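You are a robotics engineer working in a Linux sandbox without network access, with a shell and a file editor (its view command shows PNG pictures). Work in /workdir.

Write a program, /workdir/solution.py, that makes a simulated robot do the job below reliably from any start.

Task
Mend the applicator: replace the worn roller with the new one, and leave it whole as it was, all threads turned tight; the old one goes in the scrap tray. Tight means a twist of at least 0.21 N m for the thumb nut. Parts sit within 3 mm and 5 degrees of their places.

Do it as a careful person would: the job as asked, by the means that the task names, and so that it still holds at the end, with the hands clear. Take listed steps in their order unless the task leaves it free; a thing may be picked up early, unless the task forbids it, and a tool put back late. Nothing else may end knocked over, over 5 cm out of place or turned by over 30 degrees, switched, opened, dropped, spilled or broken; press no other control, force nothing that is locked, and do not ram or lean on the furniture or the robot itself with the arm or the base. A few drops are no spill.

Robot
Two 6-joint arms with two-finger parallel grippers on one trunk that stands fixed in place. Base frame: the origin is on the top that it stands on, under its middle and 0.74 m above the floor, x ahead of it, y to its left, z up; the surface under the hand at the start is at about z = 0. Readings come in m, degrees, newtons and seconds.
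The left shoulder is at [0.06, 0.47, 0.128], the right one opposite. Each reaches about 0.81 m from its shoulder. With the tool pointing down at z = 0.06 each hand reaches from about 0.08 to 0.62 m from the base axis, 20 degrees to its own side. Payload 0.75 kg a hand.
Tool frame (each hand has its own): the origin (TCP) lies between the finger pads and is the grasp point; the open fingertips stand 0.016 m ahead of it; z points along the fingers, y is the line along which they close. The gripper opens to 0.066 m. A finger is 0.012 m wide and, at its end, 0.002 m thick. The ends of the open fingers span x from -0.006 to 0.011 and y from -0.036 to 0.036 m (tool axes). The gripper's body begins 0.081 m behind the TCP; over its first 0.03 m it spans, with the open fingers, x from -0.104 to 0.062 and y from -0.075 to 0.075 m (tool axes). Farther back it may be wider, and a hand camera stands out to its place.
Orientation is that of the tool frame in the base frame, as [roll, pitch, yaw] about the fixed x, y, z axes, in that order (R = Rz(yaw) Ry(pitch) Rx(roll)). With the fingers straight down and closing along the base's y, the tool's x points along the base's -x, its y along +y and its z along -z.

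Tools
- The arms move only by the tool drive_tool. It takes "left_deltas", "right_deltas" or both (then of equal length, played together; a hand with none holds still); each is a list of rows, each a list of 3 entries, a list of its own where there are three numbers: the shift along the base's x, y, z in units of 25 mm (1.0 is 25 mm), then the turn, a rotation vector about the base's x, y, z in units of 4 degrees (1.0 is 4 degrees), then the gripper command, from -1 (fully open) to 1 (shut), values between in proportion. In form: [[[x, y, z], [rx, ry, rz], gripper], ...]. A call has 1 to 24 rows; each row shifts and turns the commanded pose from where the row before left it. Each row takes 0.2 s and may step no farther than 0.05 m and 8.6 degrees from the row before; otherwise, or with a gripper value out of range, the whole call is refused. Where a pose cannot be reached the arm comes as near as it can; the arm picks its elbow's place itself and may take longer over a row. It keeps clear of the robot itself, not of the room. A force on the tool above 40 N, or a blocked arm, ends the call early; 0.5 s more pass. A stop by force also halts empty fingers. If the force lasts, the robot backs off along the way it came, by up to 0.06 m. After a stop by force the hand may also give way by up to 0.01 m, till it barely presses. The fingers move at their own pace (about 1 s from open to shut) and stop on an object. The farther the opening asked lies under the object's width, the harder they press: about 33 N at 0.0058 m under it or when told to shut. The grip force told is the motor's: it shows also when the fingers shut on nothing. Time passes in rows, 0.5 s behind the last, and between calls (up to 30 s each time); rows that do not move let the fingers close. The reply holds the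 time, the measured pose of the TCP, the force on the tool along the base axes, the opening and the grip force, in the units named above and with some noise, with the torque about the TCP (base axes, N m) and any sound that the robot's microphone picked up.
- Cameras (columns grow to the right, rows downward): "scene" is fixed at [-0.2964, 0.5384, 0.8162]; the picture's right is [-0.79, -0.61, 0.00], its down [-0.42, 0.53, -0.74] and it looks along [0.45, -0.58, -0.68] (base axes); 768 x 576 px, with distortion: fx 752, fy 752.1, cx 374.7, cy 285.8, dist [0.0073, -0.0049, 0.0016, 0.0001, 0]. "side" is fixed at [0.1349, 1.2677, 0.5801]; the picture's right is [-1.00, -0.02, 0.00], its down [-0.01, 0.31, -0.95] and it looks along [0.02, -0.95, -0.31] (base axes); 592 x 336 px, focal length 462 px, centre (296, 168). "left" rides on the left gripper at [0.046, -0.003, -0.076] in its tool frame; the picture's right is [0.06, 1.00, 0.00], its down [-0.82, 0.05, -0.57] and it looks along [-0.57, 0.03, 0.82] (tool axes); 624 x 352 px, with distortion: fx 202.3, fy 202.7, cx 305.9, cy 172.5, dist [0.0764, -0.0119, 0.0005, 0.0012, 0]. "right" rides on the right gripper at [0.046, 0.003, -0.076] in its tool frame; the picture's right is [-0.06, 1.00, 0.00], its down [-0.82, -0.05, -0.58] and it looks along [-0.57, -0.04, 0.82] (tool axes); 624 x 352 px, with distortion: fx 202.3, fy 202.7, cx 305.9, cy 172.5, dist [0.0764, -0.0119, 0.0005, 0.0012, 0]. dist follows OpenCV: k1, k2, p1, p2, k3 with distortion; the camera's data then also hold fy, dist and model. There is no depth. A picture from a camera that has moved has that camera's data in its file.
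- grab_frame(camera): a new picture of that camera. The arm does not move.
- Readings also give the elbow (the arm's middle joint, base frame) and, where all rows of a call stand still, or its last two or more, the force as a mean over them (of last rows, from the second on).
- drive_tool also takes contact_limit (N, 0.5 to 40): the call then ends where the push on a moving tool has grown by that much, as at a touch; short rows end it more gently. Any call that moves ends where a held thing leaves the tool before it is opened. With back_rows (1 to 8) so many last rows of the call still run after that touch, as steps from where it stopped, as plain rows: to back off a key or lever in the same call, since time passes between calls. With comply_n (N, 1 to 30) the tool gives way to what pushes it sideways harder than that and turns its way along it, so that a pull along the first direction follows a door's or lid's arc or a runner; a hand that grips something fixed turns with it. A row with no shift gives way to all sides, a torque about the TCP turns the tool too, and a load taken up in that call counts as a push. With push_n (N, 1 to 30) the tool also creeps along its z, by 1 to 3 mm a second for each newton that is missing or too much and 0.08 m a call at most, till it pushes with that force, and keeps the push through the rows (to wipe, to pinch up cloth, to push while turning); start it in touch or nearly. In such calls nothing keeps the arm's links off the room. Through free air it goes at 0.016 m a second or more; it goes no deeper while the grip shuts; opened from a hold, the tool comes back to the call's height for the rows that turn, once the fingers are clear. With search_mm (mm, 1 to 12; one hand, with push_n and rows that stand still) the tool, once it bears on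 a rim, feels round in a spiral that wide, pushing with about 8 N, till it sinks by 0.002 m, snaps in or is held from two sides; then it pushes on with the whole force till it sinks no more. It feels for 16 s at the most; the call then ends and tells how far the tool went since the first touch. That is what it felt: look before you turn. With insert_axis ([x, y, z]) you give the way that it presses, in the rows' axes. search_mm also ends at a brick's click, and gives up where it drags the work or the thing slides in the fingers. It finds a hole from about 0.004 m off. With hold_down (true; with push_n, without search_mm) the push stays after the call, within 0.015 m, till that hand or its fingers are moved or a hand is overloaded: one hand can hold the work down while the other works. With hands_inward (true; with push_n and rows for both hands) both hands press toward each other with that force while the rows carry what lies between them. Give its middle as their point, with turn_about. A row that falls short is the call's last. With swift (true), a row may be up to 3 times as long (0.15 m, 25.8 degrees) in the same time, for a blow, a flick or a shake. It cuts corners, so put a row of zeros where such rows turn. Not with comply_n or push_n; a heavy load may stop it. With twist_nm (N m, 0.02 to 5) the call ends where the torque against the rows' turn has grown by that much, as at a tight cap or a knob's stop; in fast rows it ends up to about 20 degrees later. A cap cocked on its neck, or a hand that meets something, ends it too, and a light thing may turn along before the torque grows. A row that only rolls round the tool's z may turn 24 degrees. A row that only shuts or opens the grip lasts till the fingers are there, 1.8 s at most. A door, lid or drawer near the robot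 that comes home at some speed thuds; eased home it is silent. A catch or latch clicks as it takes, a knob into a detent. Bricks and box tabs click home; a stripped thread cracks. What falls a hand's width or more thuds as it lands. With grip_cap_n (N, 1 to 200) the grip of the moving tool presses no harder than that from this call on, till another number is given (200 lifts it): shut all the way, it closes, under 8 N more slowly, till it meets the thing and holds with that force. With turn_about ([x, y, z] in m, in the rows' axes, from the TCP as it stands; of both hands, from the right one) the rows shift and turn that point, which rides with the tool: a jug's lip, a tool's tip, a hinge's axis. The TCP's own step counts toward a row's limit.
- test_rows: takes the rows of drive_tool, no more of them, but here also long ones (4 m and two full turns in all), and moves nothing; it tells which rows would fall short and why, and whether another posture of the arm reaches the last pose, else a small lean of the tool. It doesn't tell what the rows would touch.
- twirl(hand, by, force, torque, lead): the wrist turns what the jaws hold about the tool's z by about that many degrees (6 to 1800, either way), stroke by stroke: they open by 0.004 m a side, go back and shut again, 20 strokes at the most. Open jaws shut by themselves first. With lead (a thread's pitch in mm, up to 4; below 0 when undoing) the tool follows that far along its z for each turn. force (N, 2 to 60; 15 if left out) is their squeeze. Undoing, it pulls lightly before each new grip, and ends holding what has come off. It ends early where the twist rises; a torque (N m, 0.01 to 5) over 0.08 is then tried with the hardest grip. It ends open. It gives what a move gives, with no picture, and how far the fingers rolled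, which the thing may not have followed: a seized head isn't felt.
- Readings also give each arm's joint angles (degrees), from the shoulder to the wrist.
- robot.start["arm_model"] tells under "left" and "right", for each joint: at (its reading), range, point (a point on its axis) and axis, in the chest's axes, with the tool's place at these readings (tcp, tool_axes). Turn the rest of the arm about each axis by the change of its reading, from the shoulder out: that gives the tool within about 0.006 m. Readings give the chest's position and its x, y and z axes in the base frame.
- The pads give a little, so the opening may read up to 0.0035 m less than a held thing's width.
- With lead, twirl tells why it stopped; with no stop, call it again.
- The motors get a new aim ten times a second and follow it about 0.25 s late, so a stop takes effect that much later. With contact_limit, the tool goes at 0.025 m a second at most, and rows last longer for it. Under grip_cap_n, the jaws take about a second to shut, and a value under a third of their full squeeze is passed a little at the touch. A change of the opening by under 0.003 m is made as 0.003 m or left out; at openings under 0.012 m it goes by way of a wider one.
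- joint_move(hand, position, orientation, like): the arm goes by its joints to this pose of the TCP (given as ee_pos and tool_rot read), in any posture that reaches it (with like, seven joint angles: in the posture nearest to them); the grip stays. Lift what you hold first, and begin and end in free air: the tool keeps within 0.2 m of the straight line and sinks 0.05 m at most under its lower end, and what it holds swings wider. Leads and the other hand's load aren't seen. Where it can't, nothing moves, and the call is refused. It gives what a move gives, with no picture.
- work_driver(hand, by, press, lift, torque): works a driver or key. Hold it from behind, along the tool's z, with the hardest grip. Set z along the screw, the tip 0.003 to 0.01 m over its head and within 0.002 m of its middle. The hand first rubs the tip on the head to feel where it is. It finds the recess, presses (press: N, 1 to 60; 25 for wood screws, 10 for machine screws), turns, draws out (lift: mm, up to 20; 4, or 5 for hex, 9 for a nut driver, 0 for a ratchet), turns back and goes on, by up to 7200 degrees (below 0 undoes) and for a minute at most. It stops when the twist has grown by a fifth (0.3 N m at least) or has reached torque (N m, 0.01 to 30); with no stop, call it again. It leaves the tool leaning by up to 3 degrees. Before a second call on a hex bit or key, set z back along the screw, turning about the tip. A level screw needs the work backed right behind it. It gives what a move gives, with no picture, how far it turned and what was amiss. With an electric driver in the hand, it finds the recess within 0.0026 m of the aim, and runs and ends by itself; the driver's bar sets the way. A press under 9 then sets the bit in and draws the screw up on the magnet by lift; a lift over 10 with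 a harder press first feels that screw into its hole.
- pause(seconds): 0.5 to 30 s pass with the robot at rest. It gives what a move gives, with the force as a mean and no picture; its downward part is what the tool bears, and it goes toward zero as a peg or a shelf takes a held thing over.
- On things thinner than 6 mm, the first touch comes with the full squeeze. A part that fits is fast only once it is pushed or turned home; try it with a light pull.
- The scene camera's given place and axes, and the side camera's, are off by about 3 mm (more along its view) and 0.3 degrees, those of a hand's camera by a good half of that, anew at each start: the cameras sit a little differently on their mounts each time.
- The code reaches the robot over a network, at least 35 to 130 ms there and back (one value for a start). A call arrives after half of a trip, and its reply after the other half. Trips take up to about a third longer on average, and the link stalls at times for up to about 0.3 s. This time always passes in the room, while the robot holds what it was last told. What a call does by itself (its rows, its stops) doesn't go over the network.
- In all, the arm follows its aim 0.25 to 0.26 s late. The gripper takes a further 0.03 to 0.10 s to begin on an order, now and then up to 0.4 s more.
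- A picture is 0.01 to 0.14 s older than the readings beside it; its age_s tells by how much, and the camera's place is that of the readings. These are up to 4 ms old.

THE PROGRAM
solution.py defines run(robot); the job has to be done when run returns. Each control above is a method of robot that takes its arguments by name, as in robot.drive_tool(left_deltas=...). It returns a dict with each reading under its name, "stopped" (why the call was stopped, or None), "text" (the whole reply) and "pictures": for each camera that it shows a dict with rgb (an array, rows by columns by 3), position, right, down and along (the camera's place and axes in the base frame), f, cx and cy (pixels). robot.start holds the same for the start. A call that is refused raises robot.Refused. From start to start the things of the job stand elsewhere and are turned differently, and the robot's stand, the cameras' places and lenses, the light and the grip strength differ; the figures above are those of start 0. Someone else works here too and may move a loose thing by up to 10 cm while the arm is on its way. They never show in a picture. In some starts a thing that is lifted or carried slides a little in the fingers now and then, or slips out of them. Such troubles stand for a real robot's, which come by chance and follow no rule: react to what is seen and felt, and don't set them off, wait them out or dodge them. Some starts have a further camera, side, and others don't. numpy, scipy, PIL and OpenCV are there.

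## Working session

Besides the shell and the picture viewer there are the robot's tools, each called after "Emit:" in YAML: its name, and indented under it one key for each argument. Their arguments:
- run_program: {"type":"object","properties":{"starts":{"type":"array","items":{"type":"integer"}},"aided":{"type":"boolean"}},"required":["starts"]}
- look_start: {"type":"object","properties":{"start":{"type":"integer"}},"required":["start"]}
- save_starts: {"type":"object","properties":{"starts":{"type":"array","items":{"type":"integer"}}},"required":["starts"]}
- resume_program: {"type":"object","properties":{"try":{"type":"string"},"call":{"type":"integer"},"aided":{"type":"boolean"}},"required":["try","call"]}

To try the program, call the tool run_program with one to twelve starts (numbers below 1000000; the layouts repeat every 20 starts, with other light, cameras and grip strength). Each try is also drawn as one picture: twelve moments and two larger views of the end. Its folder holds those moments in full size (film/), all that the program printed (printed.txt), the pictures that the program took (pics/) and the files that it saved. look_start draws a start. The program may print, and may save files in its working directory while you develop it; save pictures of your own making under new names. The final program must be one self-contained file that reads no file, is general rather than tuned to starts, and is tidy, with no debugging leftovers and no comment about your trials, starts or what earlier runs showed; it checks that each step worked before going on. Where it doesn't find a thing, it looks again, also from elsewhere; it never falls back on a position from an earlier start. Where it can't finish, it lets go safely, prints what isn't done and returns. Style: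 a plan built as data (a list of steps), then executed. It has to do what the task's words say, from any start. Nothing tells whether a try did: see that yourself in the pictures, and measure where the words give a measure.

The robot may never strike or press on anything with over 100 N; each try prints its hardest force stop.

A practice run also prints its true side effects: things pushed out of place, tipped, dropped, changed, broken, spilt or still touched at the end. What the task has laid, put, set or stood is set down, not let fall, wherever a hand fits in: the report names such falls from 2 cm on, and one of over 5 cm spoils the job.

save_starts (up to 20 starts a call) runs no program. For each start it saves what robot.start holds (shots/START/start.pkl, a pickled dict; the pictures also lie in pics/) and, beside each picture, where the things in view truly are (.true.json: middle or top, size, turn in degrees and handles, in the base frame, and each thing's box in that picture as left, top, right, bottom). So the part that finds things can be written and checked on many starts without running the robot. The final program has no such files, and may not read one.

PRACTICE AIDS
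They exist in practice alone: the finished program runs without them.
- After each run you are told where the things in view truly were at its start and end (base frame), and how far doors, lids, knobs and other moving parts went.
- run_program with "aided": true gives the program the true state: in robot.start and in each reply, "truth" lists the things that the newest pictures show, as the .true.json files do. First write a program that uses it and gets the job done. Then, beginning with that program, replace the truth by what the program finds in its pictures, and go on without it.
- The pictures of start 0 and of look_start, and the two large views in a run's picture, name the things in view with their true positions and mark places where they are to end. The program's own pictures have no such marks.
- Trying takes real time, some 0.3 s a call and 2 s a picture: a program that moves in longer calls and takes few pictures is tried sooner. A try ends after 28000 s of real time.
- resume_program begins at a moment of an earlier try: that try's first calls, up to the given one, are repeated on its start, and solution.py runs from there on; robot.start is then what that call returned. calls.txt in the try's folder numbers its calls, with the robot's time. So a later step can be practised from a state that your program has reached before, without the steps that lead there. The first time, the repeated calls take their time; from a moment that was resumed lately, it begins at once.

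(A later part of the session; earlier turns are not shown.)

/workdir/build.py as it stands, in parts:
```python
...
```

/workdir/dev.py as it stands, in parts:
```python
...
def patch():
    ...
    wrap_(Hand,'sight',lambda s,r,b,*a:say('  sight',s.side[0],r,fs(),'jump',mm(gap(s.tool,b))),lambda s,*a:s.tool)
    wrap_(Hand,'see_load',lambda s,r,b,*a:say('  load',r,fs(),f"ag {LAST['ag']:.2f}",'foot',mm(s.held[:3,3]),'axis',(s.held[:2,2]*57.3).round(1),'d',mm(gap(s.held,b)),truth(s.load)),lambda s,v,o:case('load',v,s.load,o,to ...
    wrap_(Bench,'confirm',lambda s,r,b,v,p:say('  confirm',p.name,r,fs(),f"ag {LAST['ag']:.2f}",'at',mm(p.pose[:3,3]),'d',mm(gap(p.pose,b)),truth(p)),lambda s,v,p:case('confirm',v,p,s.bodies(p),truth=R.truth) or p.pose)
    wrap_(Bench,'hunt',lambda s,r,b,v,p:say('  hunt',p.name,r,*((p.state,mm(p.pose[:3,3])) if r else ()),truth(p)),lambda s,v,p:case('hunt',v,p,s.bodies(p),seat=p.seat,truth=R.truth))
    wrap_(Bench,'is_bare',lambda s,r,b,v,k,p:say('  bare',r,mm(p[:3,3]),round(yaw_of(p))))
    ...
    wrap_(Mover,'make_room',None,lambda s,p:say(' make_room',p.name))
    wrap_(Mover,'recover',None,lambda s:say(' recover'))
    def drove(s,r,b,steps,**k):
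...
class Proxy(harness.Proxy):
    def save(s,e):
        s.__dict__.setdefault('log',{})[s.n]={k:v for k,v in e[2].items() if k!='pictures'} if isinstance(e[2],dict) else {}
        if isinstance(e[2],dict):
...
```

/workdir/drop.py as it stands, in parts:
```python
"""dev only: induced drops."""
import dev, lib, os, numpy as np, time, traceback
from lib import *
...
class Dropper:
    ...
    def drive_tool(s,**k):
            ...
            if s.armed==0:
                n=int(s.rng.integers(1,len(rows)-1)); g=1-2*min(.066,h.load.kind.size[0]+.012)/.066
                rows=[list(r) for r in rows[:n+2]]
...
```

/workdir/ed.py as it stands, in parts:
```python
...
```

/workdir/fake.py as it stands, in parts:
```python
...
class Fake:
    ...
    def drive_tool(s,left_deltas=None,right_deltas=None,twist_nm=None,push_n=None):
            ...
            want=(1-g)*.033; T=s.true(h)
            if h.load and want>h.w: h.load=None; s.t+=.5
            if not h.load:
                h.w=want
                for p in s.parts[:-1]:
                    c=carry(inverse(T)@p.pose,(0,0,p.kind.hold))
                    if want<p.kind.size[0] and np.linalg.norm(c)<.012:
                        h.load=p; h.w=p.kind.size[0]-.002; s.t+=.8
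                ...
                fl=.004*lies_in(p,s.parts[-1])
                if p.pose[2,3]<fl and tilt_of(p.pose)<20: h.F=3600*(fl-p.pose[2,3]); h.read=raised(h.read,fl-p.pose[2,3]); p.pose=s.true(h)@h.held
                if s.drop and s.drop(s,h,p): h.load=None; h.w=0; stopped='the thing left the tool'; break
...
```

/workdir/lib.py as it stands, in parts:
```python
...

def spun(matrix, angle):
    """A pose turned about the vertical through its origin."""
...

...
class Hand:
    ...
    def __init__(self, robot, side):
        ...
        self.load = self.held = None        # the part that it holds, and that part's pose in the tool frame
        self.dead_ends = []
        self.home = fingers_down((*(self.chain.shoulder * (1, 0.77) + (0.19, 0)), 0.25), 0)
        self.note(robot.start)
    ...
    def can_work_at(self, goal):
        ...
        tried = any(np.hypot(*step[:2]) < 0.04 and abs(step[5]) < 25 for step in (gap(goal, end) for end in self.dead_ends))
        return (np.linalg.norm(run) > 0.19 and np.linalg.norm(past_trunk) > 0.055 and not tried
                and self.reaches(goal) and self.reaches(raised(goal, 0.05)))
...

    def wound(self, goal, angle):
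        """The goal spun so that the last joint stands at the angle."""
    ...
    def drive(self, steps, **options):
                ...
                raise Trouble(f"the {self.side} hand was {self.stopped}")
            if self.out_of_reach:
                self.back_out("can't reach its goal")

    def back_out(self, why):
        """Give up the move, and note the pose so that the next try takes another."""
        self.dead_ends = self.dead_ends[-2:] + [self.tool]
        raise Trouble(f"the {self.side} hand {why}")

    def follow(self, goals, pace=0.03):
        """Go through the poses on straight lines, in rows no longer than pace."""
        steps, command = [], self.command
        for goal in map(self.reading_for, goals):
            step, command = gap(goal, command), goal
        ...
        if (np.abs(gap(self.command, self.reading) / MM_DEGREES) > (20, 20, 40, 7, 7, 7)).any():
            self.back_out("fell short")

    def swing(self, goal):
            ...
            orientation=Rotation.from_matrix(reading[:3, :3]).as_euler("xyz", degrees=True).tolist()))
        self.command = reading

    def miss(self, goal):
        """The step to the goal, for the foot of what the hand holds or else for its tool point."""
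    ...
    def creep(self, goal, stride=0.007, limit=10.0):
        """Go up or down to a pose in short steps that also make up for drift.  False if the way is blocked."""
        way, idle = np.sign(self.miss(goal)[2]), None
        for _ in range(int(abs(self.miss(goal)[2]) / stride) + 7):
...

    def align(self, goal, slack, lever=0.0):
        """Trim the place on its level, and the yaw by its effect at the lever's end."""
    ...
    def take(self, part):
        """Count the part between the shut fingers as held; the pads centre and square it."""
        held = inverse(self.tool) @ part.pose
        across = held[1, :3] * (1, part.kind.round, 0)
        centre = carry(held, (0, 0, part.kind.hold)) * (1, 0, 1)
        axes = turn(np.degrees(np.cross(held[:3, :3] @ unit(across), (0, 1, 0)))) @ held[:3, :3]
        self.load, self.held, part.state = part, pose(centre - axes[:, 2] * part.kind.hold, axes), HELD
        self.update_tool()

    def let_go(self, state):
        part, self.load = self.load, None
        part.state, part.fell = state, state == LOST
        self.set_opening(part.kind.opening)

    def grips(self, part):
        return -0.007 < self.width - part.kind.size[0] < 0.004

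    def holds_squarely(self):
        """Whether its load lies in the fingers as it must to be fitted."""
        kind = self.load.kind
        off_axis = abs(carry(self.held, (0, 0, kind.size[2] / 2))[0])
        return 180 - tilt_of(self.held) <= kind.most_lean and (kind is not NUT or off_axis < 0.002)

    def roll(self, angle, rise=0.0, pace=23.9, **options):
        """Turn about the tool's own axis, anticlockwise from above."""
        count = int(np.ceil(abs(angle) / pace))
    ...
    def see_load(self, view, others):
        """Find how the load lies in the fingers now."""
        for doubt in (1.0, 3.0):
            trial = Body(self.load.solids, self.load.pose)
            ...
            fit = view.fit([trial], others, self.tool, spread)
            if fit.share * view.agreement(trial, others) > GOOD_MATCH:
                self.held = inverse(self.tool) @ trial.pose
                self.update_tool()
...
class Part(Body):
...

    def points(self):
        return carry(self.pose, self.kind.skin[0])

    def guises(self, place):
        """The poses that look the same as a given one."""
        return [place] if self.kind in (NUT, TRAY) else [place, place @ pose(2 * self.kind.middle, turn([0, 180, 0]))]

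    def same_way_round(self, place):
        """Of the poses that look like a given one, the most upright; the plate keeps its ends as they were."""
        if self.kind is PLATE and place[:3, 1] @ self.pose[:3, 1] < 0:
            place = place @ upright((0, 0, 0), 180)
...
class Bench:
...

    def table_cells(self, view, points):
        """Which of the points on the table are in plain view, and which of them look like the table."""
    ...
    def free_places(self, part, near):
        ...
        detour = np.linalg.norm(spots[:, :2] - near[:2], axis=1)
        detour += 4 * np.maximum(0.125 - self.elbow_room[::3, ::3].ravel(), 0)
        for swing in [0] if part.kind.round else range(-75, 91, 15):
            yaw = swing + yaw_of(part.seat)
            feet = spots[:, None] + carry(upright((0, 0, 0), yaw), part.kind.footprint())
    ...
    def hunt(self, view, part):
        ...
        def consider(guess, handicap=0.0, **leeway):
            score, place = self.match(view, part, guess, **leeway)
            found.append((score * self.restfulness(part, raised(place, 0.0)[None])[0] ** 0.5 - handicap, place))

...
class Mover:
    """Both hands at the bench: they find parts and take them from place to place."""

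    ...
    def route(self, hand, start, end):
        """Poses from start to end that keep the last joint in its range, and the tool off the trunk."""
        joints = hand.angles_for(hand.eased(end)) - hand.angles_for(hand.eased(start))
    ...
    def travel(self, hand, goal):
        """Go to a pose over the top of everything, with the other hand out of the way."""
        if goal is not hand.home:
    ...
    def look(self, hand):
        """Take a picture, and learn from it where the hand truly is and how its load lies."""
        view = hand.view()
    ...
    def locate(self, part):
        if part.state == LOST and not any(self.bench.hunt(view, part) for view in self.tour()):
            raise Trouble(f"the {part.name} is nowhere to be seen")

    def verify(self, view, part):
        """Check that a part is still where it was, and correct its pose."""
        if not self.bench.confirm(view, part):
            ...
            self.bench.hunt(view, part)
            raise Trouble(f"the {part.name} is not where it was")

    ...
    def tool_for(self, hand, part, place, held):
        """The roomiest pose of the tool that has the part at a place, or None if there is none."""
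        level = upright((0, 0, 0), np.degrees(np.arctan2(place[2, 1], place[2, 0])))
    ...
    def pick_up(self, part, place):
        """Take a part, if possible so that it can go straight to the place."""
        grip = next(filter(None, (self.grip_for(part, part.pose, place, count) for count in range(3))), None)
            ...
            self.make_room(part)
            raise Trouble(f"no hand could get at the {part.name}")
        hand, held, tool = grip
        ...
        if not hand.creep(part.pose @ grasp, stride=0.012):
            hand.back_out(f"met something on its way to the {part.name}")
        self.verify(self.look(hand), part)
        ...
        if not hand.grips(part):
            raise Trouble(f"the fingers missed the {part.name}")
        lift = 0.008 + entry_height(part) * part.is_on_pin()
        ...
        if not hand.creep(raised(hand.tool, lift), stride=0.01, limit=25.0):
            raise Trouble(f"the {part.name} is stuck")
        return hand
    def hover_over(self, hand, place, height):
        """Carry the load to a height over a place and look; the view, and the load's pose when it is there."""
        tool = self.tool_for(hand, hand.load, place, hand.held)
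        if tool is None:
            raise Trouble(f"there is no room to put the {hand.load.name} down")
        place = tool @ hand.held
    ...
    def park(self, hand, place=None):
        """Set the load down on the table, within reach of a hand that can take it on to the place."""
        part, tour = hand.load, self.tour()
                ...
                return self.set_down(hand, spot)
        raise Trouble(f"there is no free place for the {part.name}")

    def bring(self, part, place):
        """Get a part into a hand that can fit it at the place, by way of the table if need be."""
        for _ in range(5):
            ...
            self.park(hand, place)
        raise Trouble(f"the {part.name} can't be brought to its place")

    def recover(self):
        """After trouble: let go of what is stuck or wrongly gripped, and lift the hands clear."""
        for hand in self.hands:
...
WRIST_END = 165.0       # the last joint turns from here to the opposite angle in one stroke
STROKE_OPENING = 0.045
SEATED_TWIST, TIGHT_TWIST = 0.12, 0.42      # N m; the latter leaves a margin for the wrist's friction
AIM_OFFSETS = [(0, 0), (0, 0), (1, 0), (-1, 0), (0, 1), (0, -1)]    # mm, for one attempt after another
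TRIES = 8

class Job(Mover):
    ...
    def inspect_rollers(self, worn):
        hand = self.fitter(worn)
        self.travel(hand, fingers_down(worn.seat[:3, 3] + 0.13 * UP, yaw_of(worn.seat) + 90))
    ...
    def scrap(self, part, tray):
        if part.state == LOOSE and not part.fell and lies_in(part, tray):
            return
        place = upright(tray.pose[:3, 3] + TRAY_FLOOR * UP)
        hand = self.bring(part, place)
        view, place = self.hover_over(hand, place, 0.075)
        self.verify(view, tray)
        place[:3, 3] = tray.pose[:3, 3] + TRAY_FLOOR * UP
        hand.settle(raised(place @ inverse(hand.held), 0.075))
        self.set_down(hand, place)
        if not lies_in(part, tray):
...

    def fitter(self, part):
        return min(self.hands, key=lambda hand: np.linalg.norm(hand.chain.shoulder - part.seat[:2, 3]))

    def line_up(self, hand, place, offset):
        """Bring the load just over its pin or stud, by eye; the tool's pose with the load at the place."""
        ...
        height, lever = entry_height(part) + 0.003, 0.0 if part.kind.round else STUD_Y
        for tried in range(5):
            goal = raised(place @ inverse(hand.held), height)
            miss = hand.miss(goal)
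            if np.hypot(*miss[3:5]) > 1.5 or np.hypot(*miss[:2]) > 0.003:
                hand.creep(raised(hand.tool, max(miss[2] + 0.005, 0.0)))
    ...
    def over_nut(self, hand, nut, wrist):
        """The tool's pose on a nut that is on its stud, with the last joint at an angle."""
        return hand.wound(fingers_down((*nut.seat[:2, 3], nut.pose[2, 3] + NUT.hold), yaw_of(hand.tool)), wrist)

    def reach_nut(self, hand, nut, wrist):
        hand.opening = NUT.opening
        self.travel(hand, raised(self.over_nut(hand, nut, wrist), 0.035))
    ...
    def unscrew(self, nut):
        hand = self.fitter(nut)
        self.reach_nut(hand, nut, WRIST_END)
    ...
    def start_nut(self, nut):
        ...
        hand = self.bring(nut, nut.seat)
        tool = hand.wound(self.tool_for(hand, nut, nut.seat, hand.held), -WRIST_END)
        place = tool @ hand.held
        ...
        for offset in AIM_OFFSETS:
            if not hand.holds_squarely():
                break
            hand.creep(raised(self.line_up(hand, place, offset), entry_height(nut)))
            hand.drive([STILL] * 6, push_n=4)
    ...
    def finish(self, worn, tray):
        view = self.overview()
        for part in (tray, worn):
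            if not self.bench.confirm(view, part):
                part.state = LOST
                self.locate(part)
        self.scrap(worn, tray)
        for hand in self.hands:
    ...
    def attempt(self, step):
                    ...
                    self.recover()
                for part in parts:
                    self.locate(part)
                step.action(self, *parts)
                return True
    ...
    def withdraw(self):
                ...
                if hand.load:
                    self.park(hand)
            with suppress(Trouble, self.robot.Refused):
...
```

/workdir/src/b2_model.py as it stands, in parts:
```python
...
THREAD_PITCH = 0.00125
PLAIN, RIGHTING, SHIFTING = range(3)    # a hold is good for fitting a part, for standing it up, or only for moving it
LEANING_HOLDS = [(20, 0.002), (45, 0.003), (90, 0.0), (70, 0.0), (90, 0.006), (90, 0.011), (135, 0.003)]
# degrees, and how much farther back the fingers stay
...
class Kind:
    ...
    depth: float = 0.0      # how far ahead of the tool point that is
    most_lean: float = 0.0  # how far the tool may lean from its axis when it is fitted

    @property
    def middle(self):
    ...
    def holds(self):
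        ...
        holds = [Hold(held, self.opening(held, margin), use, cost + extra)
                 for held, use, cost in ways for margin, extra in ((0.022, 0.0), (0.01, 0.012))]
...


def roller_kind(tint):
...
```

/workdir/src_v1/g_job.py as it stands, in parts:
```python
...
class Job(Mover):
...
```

```bash
cd /workdir; cat > /tmp/e1.py <<'EOF'
from ed import *
# ---- geometry
sub('b_geom','''def spun(matrix, angle):''','''def rising(tool):
    """The steepest way up on which the tool's fingers don't move along their line of closing."""
    return unit(UP - tool[2, 1] * tool[:3, 1])


def backed(tool, distance):
    return pose(distance * rising(tool)) @ tool


def spun(matrix, angle):''')
# ---- model
sub('b2_model','''PLAIN, RIGHTING, SHIFTING = range(3)    # a hold is good for fitting a part, for standing it up, or only for moving it
''','''# A hold is good for fitting a part, for standing it up, only for moving it, or only for sliding it along.
USES = PLAIN, RIGHTING, SHIFTING, DRAGGING = range(4)
''')
sub('b2_model','''    most_lean: float = 0.0  # how far the tool may lean from its axis when it is fitted
''','''    most_lean: float = 0.0  # how far the tool may lean from its axis when it is fitted
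    most_offset: float = 0.02   # and how far beside the fingers its middle may then lie
''')
sub('b2_model','grip=0.012, depth=0.0085, most_lean=4.0)','grip=0.012, depth=0.0085, most_lean=4.0, most_offset=0.002)')
sub('b2_model','''                 for held, use, cost in ways for margin, extra in ((0.022, 0.0), (0.01, 0.012))]
''','''                 for held, use, cost in ways for margin, extra in ((0.022, 0.0), (0.01, 0.012))]
        if self.size[2] < self.size[0]:
            holds += [Hold(inverse(fingers_down((*point[:2], self.size[2] + FINGER_REACH + 0.002), 90)), SHUT,
                           DRAGGING, 1 + abs(point[1])) for point in self.footprint()[::4]]
''')
# ---- hand
sub('d_hand','''        self.dead_ends = []
        self.home =''','''        self.load_seen = self.astray = False
        self.dead_ends = []
        self.aim = self.home =''')
sub('d_hand','return (np.linalg.norm(run) > 0.19 and','return (np.linalg.norm(run) > 0.135 and')
sub('d_hand','''    def wound(self, goal, angle):''','''    def points(self):
        """Points on the gripper and its load, in the tool frame."""
        load = carry(self.held, self.load.kind.skin[0][::7]) if self.load else np.zeros((0, 3))
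        return np.vstack([gripper_points(self.width if self.load else self.opening), load])

    def lifted(self, tool, level):
        """A pose, raised if need be till the gripper and its load are above a level."""
        return raised(tool, max(0.0, level - carry(tool, self.points())[:, 2].min()))

    def wound(self, goal, angle):''')
cut('d_hand','''            if self.out_of_reach:
                self.back_out''','''    def follow''','''            if self.out_of_reach:
                self.astray = True
                self.back_out("can't reach its goal")

    def back_out(self, why):
        """Give up the move, and note its aim so that the next try takes another."""
        self.dead_ends = self.dead_ends[-3:] + [self.aim]
        raise Trouble(f"the {self.side} hand {why}")

''')
sub('d_hand','''        steps, command = [], self.command
''','''        steps, command, self.aim = [], self.command, goals[-1]
''')
sub('d_hand','''            self.back_out("fell short")''','''            self.astray = True
            self.back_out("fell short")''')
sub('d_hand','''        self.command = reading

''','''        self.command, self.astray = reading, False

''')
cut('d_hand','''        way, idle = np.sign(self.miss(goal)[2]), None''','''    def align''','''        line, idle = UP if self.load else rising(goal), None
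        line = line * np.sign(self.miss(goal)[:3] @ line)
        for _ in range(int(self.miss(goal)[:3] @ line / stride) + 7):
            step, before = self.miss(goal), self.tool[:3, 3]
            left = step[:3] @ line
            if left < 0.001:
                return True
            advance = min(stride, 0.8 * left + 0.0003)
            self.drive([np.r_[0.8 * (step[:3] - left * line) + advance * line, step[3:] * (0.3, 0.3, 0.5)]])
            idle = self.force if idle is None else idle
            if (idle - self.force) @ line > limit and (self.tool[:3, 3] - before) @ line < 0.6 * advance:
                return False
        return False

''')
cut('d_hand','''        held = inverse(self.tool) @ part.pose
        across''','''    def roll''','''        held = inverse(self.tool) @ part.pose
        nearest = np.arange(3) == np.abs(held[1, :3]).argmax()
        across = unit(held[1, :3] * ((1, 1, 0) if part.kind.round and not nearest[2] else nearest))
        held = pose(axes=turn(np.degrees(np.cross(held[:3, :3] @ across, (0, 1, 0))))) @ held
        held[1, 3] -= carry(held, part.kind.middle)[1]
        self.load, self.held, self.load_seen, part.state = part, held, True, HELD
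        self.update_tool()

    def let_go(self, state):
        part, self.load = self.load, None
        part.state, part.fell = state, state == LOST
        self.set_opening(part.kind.opening(self.held))

    def grips(self, part):
        return -0.007 < self.width - part.kind.width(inverse(self.tool) @ part.pose) < 0.004

    def holds_squarely(self):
        """Whether its load lies in the fingers as it must to be fitted."""
        kind = self.load.kind
        offset = abs(carry(self.held, kind.middle)[0])
        return self.load_seen and 180 - tilt_of(self.held) <= kind.most_lean and offset < kind.most_offset

''')
sub('d_hand','''        """Find how the load lies in the fingers now."""
''','''        """Find how the load lies in the fingers now, if the picture tells."""
''')
cut('d_hand','''            if fit.share * view.agreement(trial, others) > GOOD_MATCH:
                self.held''',None,'''            self.load_seen = fit.share * view.agreement(trial, others) > GOOD_MATCH
            if self.load_seen:
                self.held = inverse(self.tool) @ trial.pose
                return self.update_tool()
''')
sub('e_bench','self.restfulness(part, raised(place, 0.0)[None])','self.restfulness(part, place[None])')
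EOF
python3 /tmp/e1.py
cat > src/f_moves.py <<'EOF'

# ---------------------------------------------------------------- looking, fetching and setting down

SAFE_LEVEL = 0.13       # fingertips and loads travel above this height
LOOK_LEVEL = 0.19       # height of the tool point for a picture from above
FRONT = 0.35            # the hands keep short of this where they can; farther ahead the cameras see poorly
TRUNK_BERTH = 0.18      # how far from the trunk the tool goes round it
SPINS = np.array([upright((0, 0, 0), yaw) for yaw in range(0, 360, 15)])
NEARBY = sorted(0.025 * np.mgrid[-8:9, -8:9].reshape(2, -1).T, key=np.linalg.norm)
LOOKOUTS = np.array([(0.23, y, 0.0) for y in np.arange(-0.6, 0.6, 0.13)] + [(0.0, -0.2, 0.0), (0.0, 0.2, 0.0)])


class Mover:
    """Both hands at the bench: they find parts and take them from place to place."""

    def __init__(self, robot):
        self.robot = robot
        self.hands = [Hand(robot, side) for side in ("right", "left")]
        self.bench = Bench([hand.chain.shoulder for hand in self.hands])

    def holder(self, part):
        return next((hand for hand in self.hands if hand.load is part), None)

    def nearer_hand(self, point):
        return min(self.hands, key=lambda hand: np.linalg.norm(hand.chain.shoulder - point[:2]))

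    # -- travelling

    def route(self, hand, start, end):
        """Poses from start to end that keep the last joint in its range, and the tool off the trunk."""
        joints = hand.angles_for(hand.eased(end)) - hand.angles_for(hand.eased(start))
        spin = joints[0] - joints[5]
        spin += wrap(yaw_of(end) - yaw_of(start) - spin)
        rest = gap(end, spun(start, spin))
        shares = np.linspace(0, 1, 2 + int(max(apart(start, end) / 0.06, abs(spin) / 33)))
        way = [shifted(spun(start, share * spin), share * rest) for share in shares]
        room = [self.bench.robot_bodies[0].distance(carry(tool, hand.points())).min() for tool in way]
        if min(room) < min(0.025, room[0], room[-1]) - 0.002:
            outward = [np.maximum(TRUNK_BERTH / np.hypot(*tool[:2, 3]) - 1, 0) * tool[:3, 3] * (1, 1, 0) for tool in way]
            way = [start] + [pose(shift) @ tool for shift, tool in zip(outward, way)] + [end]
        return [hand.eased(hand.lifted(tool, SAFE_LEVEL)) for tool in way]

    def travel(self, hand, goal):
        """Go to a pose over the top of everything, with the other hand out of the way."""
        if goal is not hand.home:
            for other in self.hands:
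                if other is not hand:
                    self.go_home(other)
        step, way = gap(goal, hand.tool), []
        if np.hypot(*step[:2]) > 0.02 or np.linalg.norm(step[3:]) > 15:
            way = self.route(hand, hand.lifted(hand.tool, SAFE_LEVEL), hand.lifted(goal, SAFE_LEVEL))
        hand.follow(way + [hand.eased(goal)])

    def go_home(self, hand):
        if apart(hand.tool, hand.home) > 0.03:
            self.travel(hand, hand.home)

    # -- looking

    def look(self, hand):
        """Take a picture, and learn from it where the hand truly is and how its load lies."""
        view = hand.view()
        if self.bench.frame:
            landmarks = self.bench.landmarks()
            hand.sight(view, landmarks, self.bench.bodies(*landmarks))
        if hand.load:
            hand.see_load(view, self.bench.bodies(hand.load))
        self.bench.map_table(view)
        return view

    def look_over(self, point, yaw):
        """A picture from high over a point, or as near to there as is safe; it is widest along the yaw's y axis."""
        hand = self.nearer_hand(point)
        if not hand.load:
            hand.opening = FULL_OPENING
        points = hand.points()
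        for offset, half_turn in product(NEARBY, (0, 180)):
            tool = fingers_down((*(np.minimum(point[:2], (FRONT, 1.0)) + offset), LOOK_LEVEL), yaw + half_turn)
            if (abs(wrap(yaw + half_turn - hand.chain.bearing(tool))) < 130 and tool[0, 3] <= FRONT
                    and clearance(self.bench.robot_bodies, carry(tool, points)).min() > 0.04 and hand.can_work_at(tool)):
                self.travel(hand, tool)
                break
        return self.look(hand)

    def overview(self):
        for hand in self.hands:
            self.go_home(hand)
        picture = self.robot.grab_frame(camera="scene")["pictures"]["scene"]
        view = View(picture, stated_pose(picture))
        self.bench.map_table(view)
        return view

    def tour(self, part=None):
        """Pictures of the bench: from over where a part was last known, from the scene camera, then from lookouts."""
        known = part is not None and part.pose is not None
        near = part.middle() if known else LOOKOUTS.mean(0)
        for yaw in [yaw_of(part.pose), yaw_of(part.pose) + 90] if known else []:
            yield self.look_over(near, yaw)
        yield self.overview()
        for point in LOOKOUTS[np.linalg.norm(LOOKOUTS - near, axis=1).argsort()]:
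            yield self.look_over(point, 90)

    def study(self, part):
        """Look from above at a part that has been sighted; True once two pictures in a row agree on its place."""
        for swing in (25, -25, 25):
            sighted = part.middle()
            if not self.bench.hunt(self.look_over(sighted, yaw_of(part.pose) + swing), part):
                break
            if np.linalg.norm(part.middle() - sighted) < 0.025:
                return True
        part.state = LOST
        return False

    def locate(self, part):
        """Find a lost part, and check on the loose ones that it may have knocked."""
        if not any(self.bench.hunt(view, part) and self.study(part) for view in self.tour(part)):
            raise Trouble(f"the {part.name} is nowhere to be seen")
        for other in self.bench.neighbours(part, 0.03):
            self.verify(self.look_over(other.middle(), yaw_of(other.pose)), other)

    def verify(self, view, part):
        """Check that a part is still where it was, and correct its pose."""
        if not self.bench.confirm(view, part):
            part.state = LOST
            raise Trouble(f"the {part.name} is not where it was")

    # -- choosing grips and places

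    def tool_for(self, hand, part, place, held, opening=None):
        """The roomiest pose of the tool that has the part at a place, or None if there is none."""
        level = upright((0, 0, 0), np.degrees(np.arctan2(place[2, 1], place[2, 0])))
        tools = (place @ level @ SPINS if part.kind.round else place[None]) @ inverse(held)
        tools = [tool for tool in tools[tools[:, 2, 2] < -0.6] if hand.chain.span(tool) < hand.chain.length]
        if not tools:
            return None
        outline = gripper_points(part.kind.opening(held) if opening is None else opening)
        points = np.array([carry(tool, outline) for tool in tools])
        above_table = (points[..., 2] > 0.06 * (FINGER_REACH - outline[:, 2]) - 0.001).all(1)   # the tips may touch it
        room = clearance(self.bench.bodies(part), points).min(1) * above_table
        unknown = (sample(self.bench.elbow_room, cell_of(points)) < CELL) | (points[..., 0] > FRONT + points[..., 2] / 3)
        berth = np.minimum(clearance(self.bench.robot_bodies, points).min(1), 0.05)
        wrist = np.abs([wrap(yaw_of(tool) - hand.chain.bearing(tool)) for tool in tools])
        askew = np.abs([tool[2, 1] for tool in tools])
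        for n in np.argsort(0.3 * unknown.mean(1) + 5e-5 * wrist + 0.03 * askew - 0.3 * berth - np.minimum(room, 0.02)):
            if room[n] > 0.002 and hand.can_work_at(tools[n]):
                return tools[n]
        return None

    def grip_for(self, part, origin, place, use):
        """A hand, hold and tool pose of this use or better for a part at its origin; plain ones also reach the place."""
        holds = [hold for hold in part.kind.holds if hold.use <= use]
        for hold, guise, hand in product(holds, part.guises(origin), self.hands):
            tool = self.tool_for(hand, part, guise, hold.pose, hold.opening)
            if tool is not None and (use > PLAIN or self.tool_for(hand, part, place, hold.pose) is not None):
                return hand, hold, tool
        return None

    def best_grip(self, part, place):
        return next(filter(None, (self.grip_for(part, part.pose, place, use) for use in USES)), None)

    def stopover(self, hand, place):
        """Where the hand can let its load go, and where that then rests, so that it gets on best toward the place."""
        part = hand.load
        near = hand.home if part.kind is NUT else place if part.kind is PLATE else (part.pose + place) / 2
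        spots = list(islice(self.bench.free_places(part, near[:3, 3]), 120))
        for use, spot in product((PLAIN, RIGHTING, SHIFTING), spots):
            for release, rest in part.settings(spot):
                if ((use > PLAIN or tilt_of(rest) < 1)
                        and self.tool_for(hand, part, raised(release, 0.003), hand.held) is not None
                        and self.grip_for(part, rest, place, use)):
                    return release, rest
        return None

    # -- picking up and setting down

    def reach_for(self, part, hand, hold, tool):
        """Bring the fingers to a part by eye."""
        part.pose, grasp = tool @ hold.pose, inverse(hold.pose)
        hand.opening = hold.opening
        for _ in range(3):
            tool = part.pose @ grasp
            hover = self.headroom(part, hand, tool)
            self.travel(hand, backed(tool, hover))
            self.verify(self.look(hand), part)
            if apart(tool, part.pose @ grasp) < 0.008:
                break
        hand.follow([backed(part.pose @ grasp, hover - 0.012)])
        if not hand.creep(part.pose @ grasp, stride=0.012) and hand.miss(part.pose @ grasp)[2] < -0.003:
            hand.back_out(f"met something on its way to the {part.name}")
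        if hold.use < DRAGGING:
            self.verify(self.look(hand), part)
            hand.align(part.pose @ grasp, 0.0018, lever=0.06)
            if hand.miss(part.pose @ grasp)[2] < 0:
                hand.creep(part.pose @ grasp)

    def headroom(self, part, hand, tool):
        """How far the empty hand backs off from a part for its fingertips to be well above it."""
        near = part.points()[np.linalg.norm(part.points() - tool[:3, 3], axis=1) < 0.08]
        return near[:, 2].max(initial=0.0) - carry(tool, hand.points())[:, 2].min() + 0.025

    def drag(self, hand, part):
        """With the fingertips on a flat part, slide it away from what hems it in."""
        def room(shift):
            return sum(clearance(self.bench.bodies(part), part.points()[::5] + share * shift).min() for share in (0.2, 1))

        shift = max(0.03 * SPINS[:, :3, 0], key=room)
        part.state, part.pose = LOST, pose(shift) @ part.pose
        hand.drive([STILL] * 5, push_n=5)
        hand.drive([np.r_[shift, 0, 0, 0] / 8] * 8, push_n=5)
        hand.follow([raised(hand.tool, 0.03)], pace=0.015)

    def make_room(self, part):
        """Take a loose neighbour away from a part that the fingers can't get at.  False if there is none to take."""
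        for other in self.bench.neighbours(part, 0.03):
            if other.kind is not TRAY and self.grip_for(other, other.pose, other.seat, SHIFTING):
                self.park(self.pick_up(other, other.seat), other.seat)
                return True
        return False

    def pick_up(self, part, place):
        """Take a part, if possible so that it can go straight to the place."""
        grip = self.best_grip(part, place)
        if (grip is None or grip[1].use == DRAGGING) and self.make_room(part):
            raise Trouble(f"the {part.name} was hemmed in")
        if grip is None:
            part.state = LOST
            raise Trouble(f"no hand could get at the {part.name}")
        hand, hold, _ = grip
        self.reach_for(part, *grip)
        if hold.use == DRAGGING:
            self.drag(hand, part)
            raise Trouble(f"the {part.name} was hemmed in")
        hand.set_opening(SHUT)
        if not hand.grips(part):
            part.state = LOST
            hand.back_out(f"missed the {part.name}")
        lift = 0.008 + entry_height(part) * part.is_on_pin()
        hand.take(part)
        if not hand.creep(raised(hand.tool, lift), stride=0.01, limit=25.0):
            raise Trouble(f"the {part.name} is stuck")
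        return hand

    def hover_over(self, hand, place, height):
        """Carry the load to a height over a place and look; the view, and the load's pose when it is there."""
        tool = self.tool_for(hand, hand.load, raised(place, 0.003), hand.held)
        if tool is None:
            raise Trouble(f"there is no room to put the {hand.load.name} down")
        place = raised(tool, -0.003) @ hand.held
        self.travel(hand, raised(tool, height - 0.003))
        return self.look(hand), place

    def set_down(self, hand, place, rest):
        """Lower the load till it is felt to bear on the place below it, and let it come to its rest."""
        part, tool = hand.load, place @ inverse(hand.held)
        hand.follow([raised(tool, 0.055), raised(tool, 0.025)], pace=0.02)
        if hand.creep(raised(tool, 0.005), stride=0.01):
            hand.creep(raised(tool, -0.02), stride=0.003, limit=6.0)
        if hand.load_seen and part.pose[2, 3] - place[2, 3] > 0.012:
            hand.back_out(f"met something under the {part.name}")
        hand.drive([np.r_[0, 0, 0.002, 0, 0, 0]])
        self.release(hand, LOOSE, pose(gap(part.pose, place)[:3] * (1, 1, 0)) @ rest)

    def release(self, hand, state, place):
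        part = hand.load
        hand.let_go(state)
        part.pose = place
        hand.follow([hand.eased(backed(hand.tool, self.headroom(part, hand, hand.tool)))], pace=0.02)
        self.verify(self.look(hand), part)

    def park(self, hand, place):
        """Set the load down on the table, within reach of a hand that can take it on to the place."""
        part, tour = hand.load, self.tour()
        for _ in range(6):
            stopover = self.stopover(hand, place)
            if stopover is None:
                next(tour)
                continue
            view, spot = self.hover_over(hand, stopover[0], 0.075)
            if self.bench.is_bare(view, part.kind, stopover[1]):
                return self.set_down(hand, spot, stopover[1])
        raise Trouble(f"there is no free place for the {part.name}")

    def bring(self, part, place):
        """Get a part into a hand that can fit it at the place, by way of the table if need be."""
        for _ in range(5):
            hand = self.holder(part) or self.pick_up(part, place)
            if hand.holds_squarely() and self.tool_for(hand, part, raised(place, 0.003), hand.held) is not None:
                return hand
            self.park(hand, place)
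        raise Trouble(f"the {part.name} can't be brought to its place")

    def recover(self):
        """After trouble: let go of what is stuck or wrongly gripped, and lift the hands clear."""
        for hand in self.hands:
            if not hand.load and hand.opening == SHUT:
                hand.set_opening(min(hand.width + 0.016, FULL_OPENING))
            astray = hand.astray
            with suppress(Trouble):
                low = hand.tool[2, 3] < 0.16
                if low and not hand.creep(hand.eased(backed(hand.tool, 0.03)), stride=0.012, limit=25.0):
                    if hand.load and hand.load.is_on_pin():
                        hand.let_go(SEATED if hand.load.kind is NUT else LOST)
                if astray:
                    hand.follow([hand.eased(hand.lifted(hand.tool, SAFE_LEVEL + 0.06))])
            if astray and carry(hand.tool, hand.points())[:, 2].min() > SAFE_LEVEL:
                hand.swing(hand.home)
EOF
cat > /tmp/e2.py <<'EOF'
from ed import *
sub('e_bench','''    def table_cells(self''','''    def neighbours(self, part, reach):
        """The loose parts that lie within reach of a part, the nearest first."""
        gaps = {other: other.distance(part.points()).min() for other in self.parts.values()
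                if other.state == LOOSE and other is not part}
        return [other for other in sorted(gaps, key=gaps.get) if gaps[other] < reach]

    def table_cells(self''')
sub('g_job','TRIES = 8','TRIES = 12')
sub('g_job','STROKE_OPENING = 0.045','NUT_HOLD, STROKE_OPENING = NUT.holds[0], 0.045')
sub('g_job','nut.pose[2, 3] + NUT.hold)','nut.pose[2, 3] + NUT_HOLD.pose[2, 3])')
sub('g_job','NUT.opening','NUT_HOLD.opening',2)
sub('g_job','''        if part.state == LOOSE and not part.fell and lies_in(part, tray):
            return
        place = upright(tray.pose[:3, 3] + TRAY_FLOOR * UP)
''','''        place = upright(tray.pose[:3, 3] + TRAY_FLOOR * UP)
        if part.state == LOOSE and lies_in(part, tray) and not (part.fell and self.best_grip(part, place)):
            return
''')
sub('g_job','self.set_down(hand, place)','self.set_down(hand, place, place)')
cut('g_job','''    def fitter(self''','''    def line_up''','')
sub('g_job','self.fitter(worn)','self.nearer_hand(worn.middle())')
sub('g_job','self.fitter(nut)','self.nearer_hand(nut.middle())',2)
sub('g_job','''        for tried in range(5):
            goal =''','''        for tried in range(5):
            if not hand.holds_squarely():
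                raise Trouble(f"the {part.name} has shifted in the fingers")
            goal =''')
sub('g_job','''            if not hand.holds_squarely():
                break
''','')
sub('g_job','hand.wound(self.tool_for(hand, nut, nut.seat, hand.held), -WRIST_END)','hand.wound(nut.seat @ inverse(hand.held), -WRIST_END)')
cut('g_job','''        for part in (tray, worn):
            if not self.bench.confirm''','''        self.scrap(worn, tray)''','''        for part in (tray, worn):
            if not self.bench.confirm(view, part):
                self.verify(self.look_over(part.middle(), 0), part)
''')
cut('g_job','''                for part in parts:
                    self.locate(part)''','''                step.action''','''                for part in parts + list(self.bench.parts.values()):
                    if part.state == LOST:
                        self.locate(part)
''')
sub('g_job','self.park(hand)','self.park(hand, hand.load.seat)')
EOF
python3 /tmp/e2.py; python3 build.py
sed -i "s/c=carry(inverse(T)@p.pose,(0,0,p.kind.hold))/c=carry(inverse(T)@p.pose,(0,0,p.kind.grip+p.kind.depth))/" fake.py
sed -i "s/^import dev, lib, os, numpy as np, time, traceback/import dev, lib, os, numpy as np, time, traceback, builtins/; s/        print(f\"{'ok'/        builtins.print(f\"{'ok'/; s/g=1-2\*min(.066,h.load.kind.size\[0\]+.012)/g=1-2*min(.066,h.load.kind.width(h.held)+.012)/" drop.py
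python3 - <<'EOF'
s=open('/workdir/dev.py').read()
s=s.replace("say('  load',r,fs()","say('  load',s.load_seen,fs()")
s=s.replace("    wrap_(Mover,'recover'","    wrap_(Mover,'drag',None,lambda s,h,p:say(' drag',p.name))\n    wrap_(Mover,'reach_for',None,lambda s,p,h,o,t:say(' reach_for',p.name,h.side[0],'use',o.use,'cost',round(o.cost,4),'open',round(o.opening,3),'lean',round(180-tilt_of(t)),'askew',round(57.3*t[2,1]),'tilt',round(tilt_of(p.pose))))\n    wrap_(Mover,'stopover',lambda s,r,b,h,p:say(' stopover',r and (mm(r[1][:3,3]).tolist(),round(yaw_of(r[1])),round(tilt_of(r[0]))),f'cpu {time.process_time()-b:.1f}'),lambda *a:time.process_time())\n    wrap_(Hand,'swing',None,lambda s,g:say(' swing',s.side))\n    wrap_(Mover,'recover'")
s=s.replace("say('  hunt',p.name,r,","say('  hunt',p.name,round(r,2),")
open('/workdir/dev.py','w').write(s)
EOF
time python3 fake.py 0 2>&1 | tail -20; grep -E "stopover|reach_for|===" /tmp/f0/log.txt
```

```text
[390 550] DONE cpu 110
[0 0] === 0 find the applicator (cpu 0)
[6 6] === 1 unscrew the first thumb nut and lay it aside (cpu 9)
[48 84]  stopover ([260.0, -372.0, 0.0], 0, 0) cpu 0.3
[62 102] === 2 unscrew the second thumb nut and lay it aside (cpu 19)
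[104 179]  stopover ([188.0, -384.0, 0.0], 0, 0) cpu 0.3
[118 196] === 3 lift the side plate off and lay it aside (cpu 30)
[118 196]  reach_for side plate r use 0 cost 0.0 open 0.062 lean 0 askew 0 tilt 0
[129 206]  stopover ([-4.0, -204.0, 0.0], 30, 0) cpu 0.3
[142 218] === 4 make sure which roller is the worn one (cpu 38)
[144 221] === 5 put the worn roller in the scrap tray (cpu 40)
[144 221]  reach_for worn roller r use 0 cost 0.0 open 0.064 lean 0 askew 0 tilt 0
[161 235]  stopover ([152.0, 72.0, 0.0], 0, 0) cpu 0.3
[174 248]  reach_for worn roller l use 0 cost 0.0 open 0.064 lean 0 askew 0 tilt 0
[199 276] === 6 slide the new roller onto the free pin (cpu 56)
[199 276]  reach_for new roller l use 0 cost 0.0 open 0.064 lean 0 askew 0 tilt 0
[210 288]  stopover ([176.0, 84.0, 0.0], 0, 0) cpu 2.3
[223 302]  reach_for new roller r use 0 cost 0.0 open 0.064 lean 0 askew 0 tilt 0
[254 334] === 7 put the side plate back (cpu 76)
[254 334]  reach_for side plate r use 0 cost 0.0 open 0.062 lean 0 askew 0 tilt 0
[278 356] === 8 screw the first thumb nut on tight (cpu 85)
[278 356]  reach_for first nut r use 0 cost 0.0 open 0.053 lean 0 askew 0 tilt 0
[333 453] === 9 screw the second thumb nut on tight (cpu 96)
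[333 453]  reach_for second nut r use 0 cost 0.0 open 0.053 lean 0 askew 0 tilt 0
[388 547] === 10 take the hands clear and check the result (cpu 108)
real	1m13.749s
user	1m50.079s
sys	0m2.395s
```

```bash
cd /workdir; cat > t15.py <<'EOF'
import sys, dev, lib, numpy as np, cv2, mont
from lib import *
ims=[]
for r in sys.argv[1:]:
    dev.R=type('R',(),{})(); job,_=dev.restore(f'/workdir/runs/{r}.pkl'); b=job.bench
    im=np.zeros(b.bare.shape+(3,),np.uint8); im[b.bare]=(200,200,200); im[b.elbow_room==0]=(200,0,0)
    im[clearance(b.bodies(),GRID+0.003*UP)<0]=(0,0,200)
    im[(b.elbow_room<0.125)&b.bare]=(200,200,120)
    ims.append(cv2.resize(im[::-1,::-1],None,fx=1.5,fy=1.5,interpolation=0))
mont.mont(ims,'view/m.png',3,1)
EOF
python3 t15.py 013_start{20,21,22,23,24,25}/ck4 2>&1 | tail -3; ls runs | grep 013
```

```text
    job,i,n,SHIFT[0]=pickle.load(open(path,'rb')); R.n=n; job.robot=R
                                 ~~~~^^^^^^^^^^^
FileNotFoundError: [Errno 2] No such file or directory: '/workdir/runs/013_start20/ck4.pkl'
013_start0
013_start1
013_start11
013_start12
013_start13
013_start14
013_start15
013_start16
013_start17
013_start5
013_start6
013_start9
```

```bash
cd /workdir; python3 t15.py 013_start{0,1,11,12,13,15}/ck4 2>&1 | tail -3
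```

```text
    im[clearance(b.bodies(),GRID+0.003*UP)<0]=(0,0,200)
    ~~^^^^^^^^^^^^^^^^^^^^^^^^^^^^^^^^^^^^^^^
IndexError: boolean index did not match indexed array along axis 1; size of axis is 300 but size of corresponding boolean axis is 340
```

```bash
cd /workdir; cat > t15.py <<'EOF'
import sys, pickle, lib, numpy as np, cv2, mont, fake
from lib import *
ims=[]
for n in sys.argv[1:]:
    F=fake.Fake(int(n)); job=Job(F); job.survey(); b=job.bench
    im=np.zeros(b.bare.shape+(3,),np.uint8); im[b.bare]=(200,200,200); im[b.elbow_room==0]=(200,0,0)
    im[clearance(b.bodies(),GRID+0.003*UP)<0]=(0,0,200)
    im[(b.elbow_room<0.125)&b.bare]=(200,200,120)
    ims.append(cv2.resize(im[::-1,::-1],None,fx=1.5,fy=1.5,interpolation=0))
mont.mont(ims,'view/m.png',2,1)
EOF
python3 t15.py 0 1 11 15 2>&1 | tail -3
```

```text
(no output)
```

View /workdir/view/m.png

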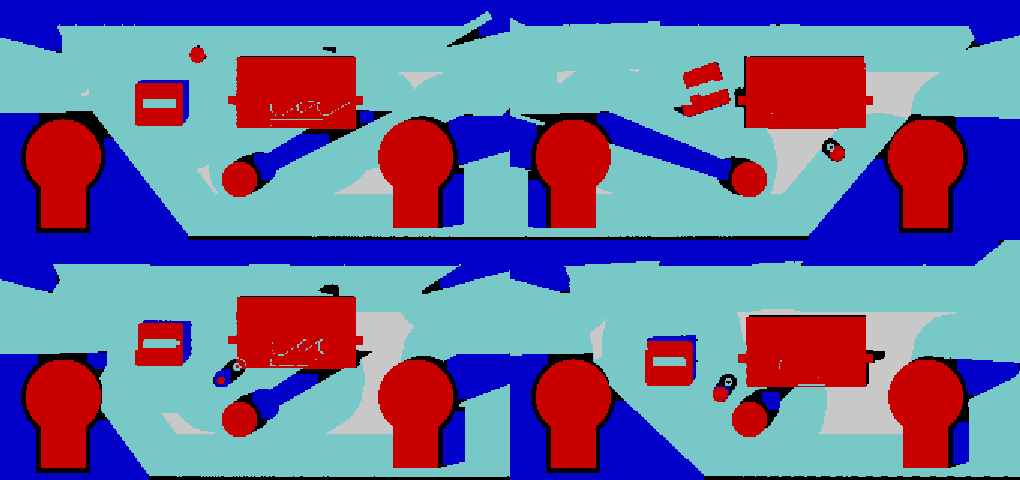

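```bash
cd /workdir; python3 - <<'EOF'
from ed import *
sub('e_bench','''        detour += 4 * np.maximum(0.125 - self.elbow_room[::3, ::3].ravel(), 0)
''','''        detour += 4 * np.maximum(0.125 - self.elbow_room[::3, ::3].ravel(), 0)
        detour += 4 * np.maximum(0.14 - clearance(self.robot_bodies[1:], spots + 0.1 * UP), 0)
''')
s=open('fake.py').read()
s=s.replace("""                    c=carry(inverse(T)@p.pose,(0,0,p.kind.grip+p.kind.depth))
                    if want<p.kind.size[0] and np.linalg.norm(c)<.012:
                        h.load=p; h.w=p.kind.size[0]-.002; s.t+=.8""","""                    c=carry(inverse(T)@p.pose,p.kind.middle); wd=p.kind.width(inverse(T)@p.pose)
                    if want<wd and p.distance(carry(T,[(0,0,.004),(0,0,.013)])).min()<0 and w0>wd:
                        h.load=p; h.w=wd-.002; s.t+=.8""")
s=s.replace("            if h.load and want>h.w: h.load=None; s.t+=.5\n","""            w0=h.w
            if h.load and want>h.w:
                p=h.load; h.load=None; s.t+=.5
                if p.kind is PLATE and 30<tilt_of(p.pose)<150: p.pose=upright(p.pose[:3,3]*(1,1,0),yaw_of(p.pose))
            if push_n and not h.load and s.parts[0].distance(carry(T,(0,0,.02)))<.002: s.parts[0].pose=pose(st[:3])@s.parts[0].pose
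""")
s=s.replace("""                if p.pose[2,3]<fl and tilt_of(p.pose)<20: h.F=3600*(fl-p.pose[2,3]); h.read=raised(h.read,fl-p.pose[2,3]); p.pose=s.true(h)@h.held""",
"""                lo=p.points()[:,2].min()
                if lo<fl: h.F=3600*(fl-lo); h.read=raised(h.read,fl-lo); p.pose=s.true(h)@h.held""")
open('fake.py','w').write(s)
EOF
python3 build.py
cat > fdrop.py <<'EOF'
"""dev only: recovery logic on the fake robot"""
import sys, os, time, builtins, traceback, numpy as np, dev, fake, lib, drop
from lib import *
n=int(sys.argv[1]); d=f'/tmp/f{n}'; os.system(f'rm -rf {d}; mkdir {d}'); os.chdir(d)
F=fake.Fake(n); dev.run(F,last=4,save=False); job=dev.JOB; P=job.bench.parts; dev.LOUD[0]=False
idx={'side plate':0,'first nut':1,'second nut':2,'worn roller':3,'new roller':5}
job.attempt(Step('pre',Job.lay_aside,('worn roller',)))
W=F.frame.pose
def lie(k,x,y,yaw,z=0): return upright((x,y,z),yaw)@pose((-k.size[2]/2,0,k.size[0]/2),turn([0,90,0]))
cases={'a':('new roller',lie(ROLLER,.05,-.15,40)),'b':('new roller',W@lie(ROLLER,-.07,0,90)),'c':('side plate',W@upright((-.066,0,0),0)),
 'd':('side plate',upright((.06,-.2,0),10)@pose((0,0,.02),turn([0,90,0]))),'e':('first nut',lie(NUT,.24,-.4,70)),'f':('first nut',pose((.24,-.4,.018),turn([180,0,0]))),
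 'g':('new roller',W@lie(ROLLER,.06,.07,20,.0167)),'h':('first nut',W@upright((.04,-.1,.0167))),'i':('new roller',lie(ROLLER,.3,.33,0))}
for c in sys.argv[2]:
    name,T=cases[c]; F.parts[idx[name]].pose=T; F.parts[idx[name]].turns=None
    P[name].state=LOST; P[name].fell=True; P[name].pose=upright(T[:3,3]*(1,1,0)+(.02,.02,.1),yaw_of(P[name].pose)); n0=dev.R.n; t0=F.t; c0=time.process_time(); dev.TROUBLES.clear()
    dev.say('=== drop',c,name)
    try: ok=job.attempt(Step('x',drop.errand,(name,)))
    except Exception: traceback.print_exc(); break
    builtins.print(c,name,ok,n0,dev.R.n,f't {F.t-t0:.0f} cpu {time.process_time()-c0:.0f}',[t.split(': ')[-1] for t in dev.TROUBLES],flush=True)
EOF
export OMP_NUM_THREADS=1 OPENBLAS_NUM_THREADS=1; (timeout 560 python3 fdrop.py 0 acdeg > /tmp/o0 2>&1 &  timeout 560 python3 fdrop.py 1 bfhi > /tmp/o1 2>&1; wait); cut -c1-400 /tmp/o0 /tmp/o1 | uniq | head -50
```

```text
[144 221] DONE cpu 28
a new roller True 174 261 t 104 cpu 30 []
c side plate True 261 369 t 113 cpu 33 ['the side plate was hemmed in', 'the side plate was hemmed in', 'the side plate was hemmed in']
Traceback (most recent call last):
  File "/workdir/fdrop.py", line 17, in <module>
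    try: ok=job.attempt(Step('x',drop.errand,(name,)))
            ~~~~~~~~~~~^^^^^^^^^^^^^^^^^^^^^^^^^^^^^^^
  File "/workdir/lib.py", line 1891, in attempt
    step.action(self, *parts)
    ~~~~~~~~~~~^^^^^^^^^^^^^^
  File "/workdir/drop.py", line 23, in errand
    hand=job.bring(part,part.seat); job.hover_over(hand,part.seat,entry_height(part)+.02); job.park(hand,part.seat)
  File "/workdir/lib.py", line 1647, in bring
    hand = self.holder(part) or self.pick_up(part, place)
                                ~~~~~~~~~~~~^^^^^^^^^^^^^
  File "/workdir/lib.py", line 1590, in pick_up
    self.reach_for(part, *grip)
    ~~~~~~~~~~~~~~^^^^^^^^^^^^^
  File "/workdir/dev.py", line 37, in g
    r=f(self,*a,**k)
  File "/workdir/lib.py", line 1553, in reach_for
    hand.align(part.pose @ grasp, 0.0018, lever=0.06)
    ~~~~~~~~~~^^^^^^^^^^^^^^^^^^^^^^^^^^^^^^^^^^^^^^^
  File "/workdir/dev.py", line 37, in g
    r=f(self,*a,**k)
  File "/workdir/lib.py", line 960, in align
    self.drive([step])
    ~~~~~~~~~~^^^^^^^^
  File "/workdir/dev.py", line 37, in g
    r=f(self,*a,**k)
  File "/workdir/lib.py", line 882, in drive
    self.note(self.robot.drive_tool(**{f"{self.side}_deltas": rows}, **options))
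              ~~~~~~~~~~~~~~~~~~~~~^^^^^^^^^^^^^^^^^^^^^^^^^^^^^^^^^^^^^^^^^^^^
  File "/workdir/harness.py", line 27, in call
    try: r=getattr(s.robot,name)(**kw)
           ~~~~~~~~~~~~~~~~~~~~~^^^^^^
  File "/workdir/fake.py", line 57, in drive_tool
    assert np.linalg.norm(st[:3])<=.05 and np.linalg.norm(st[3:])<=(24 if roll else 8.6) and abs(g)<=1,st
           ^^^^^^^^^^^^^^^^^^^^^^^^^^^^^^^^^^^^^^^^^^^^^^^^^^^^^^^^^^^^^^^^^^^^^^^^^^^^^^^^^^^^^^^^^^^
AssertionError: [-0.   0.1 -0.   0.   0.   0. ]
[145 227] DONE cpu 28
b new roller True 175 259 t 91 cpu 28 []
f first nut True 259 290 t 31 cpu 15 []
h first nut True 290 319 t 28 cpu 10 []
i new roller True 319 378 t 72 cpu 18 []
```

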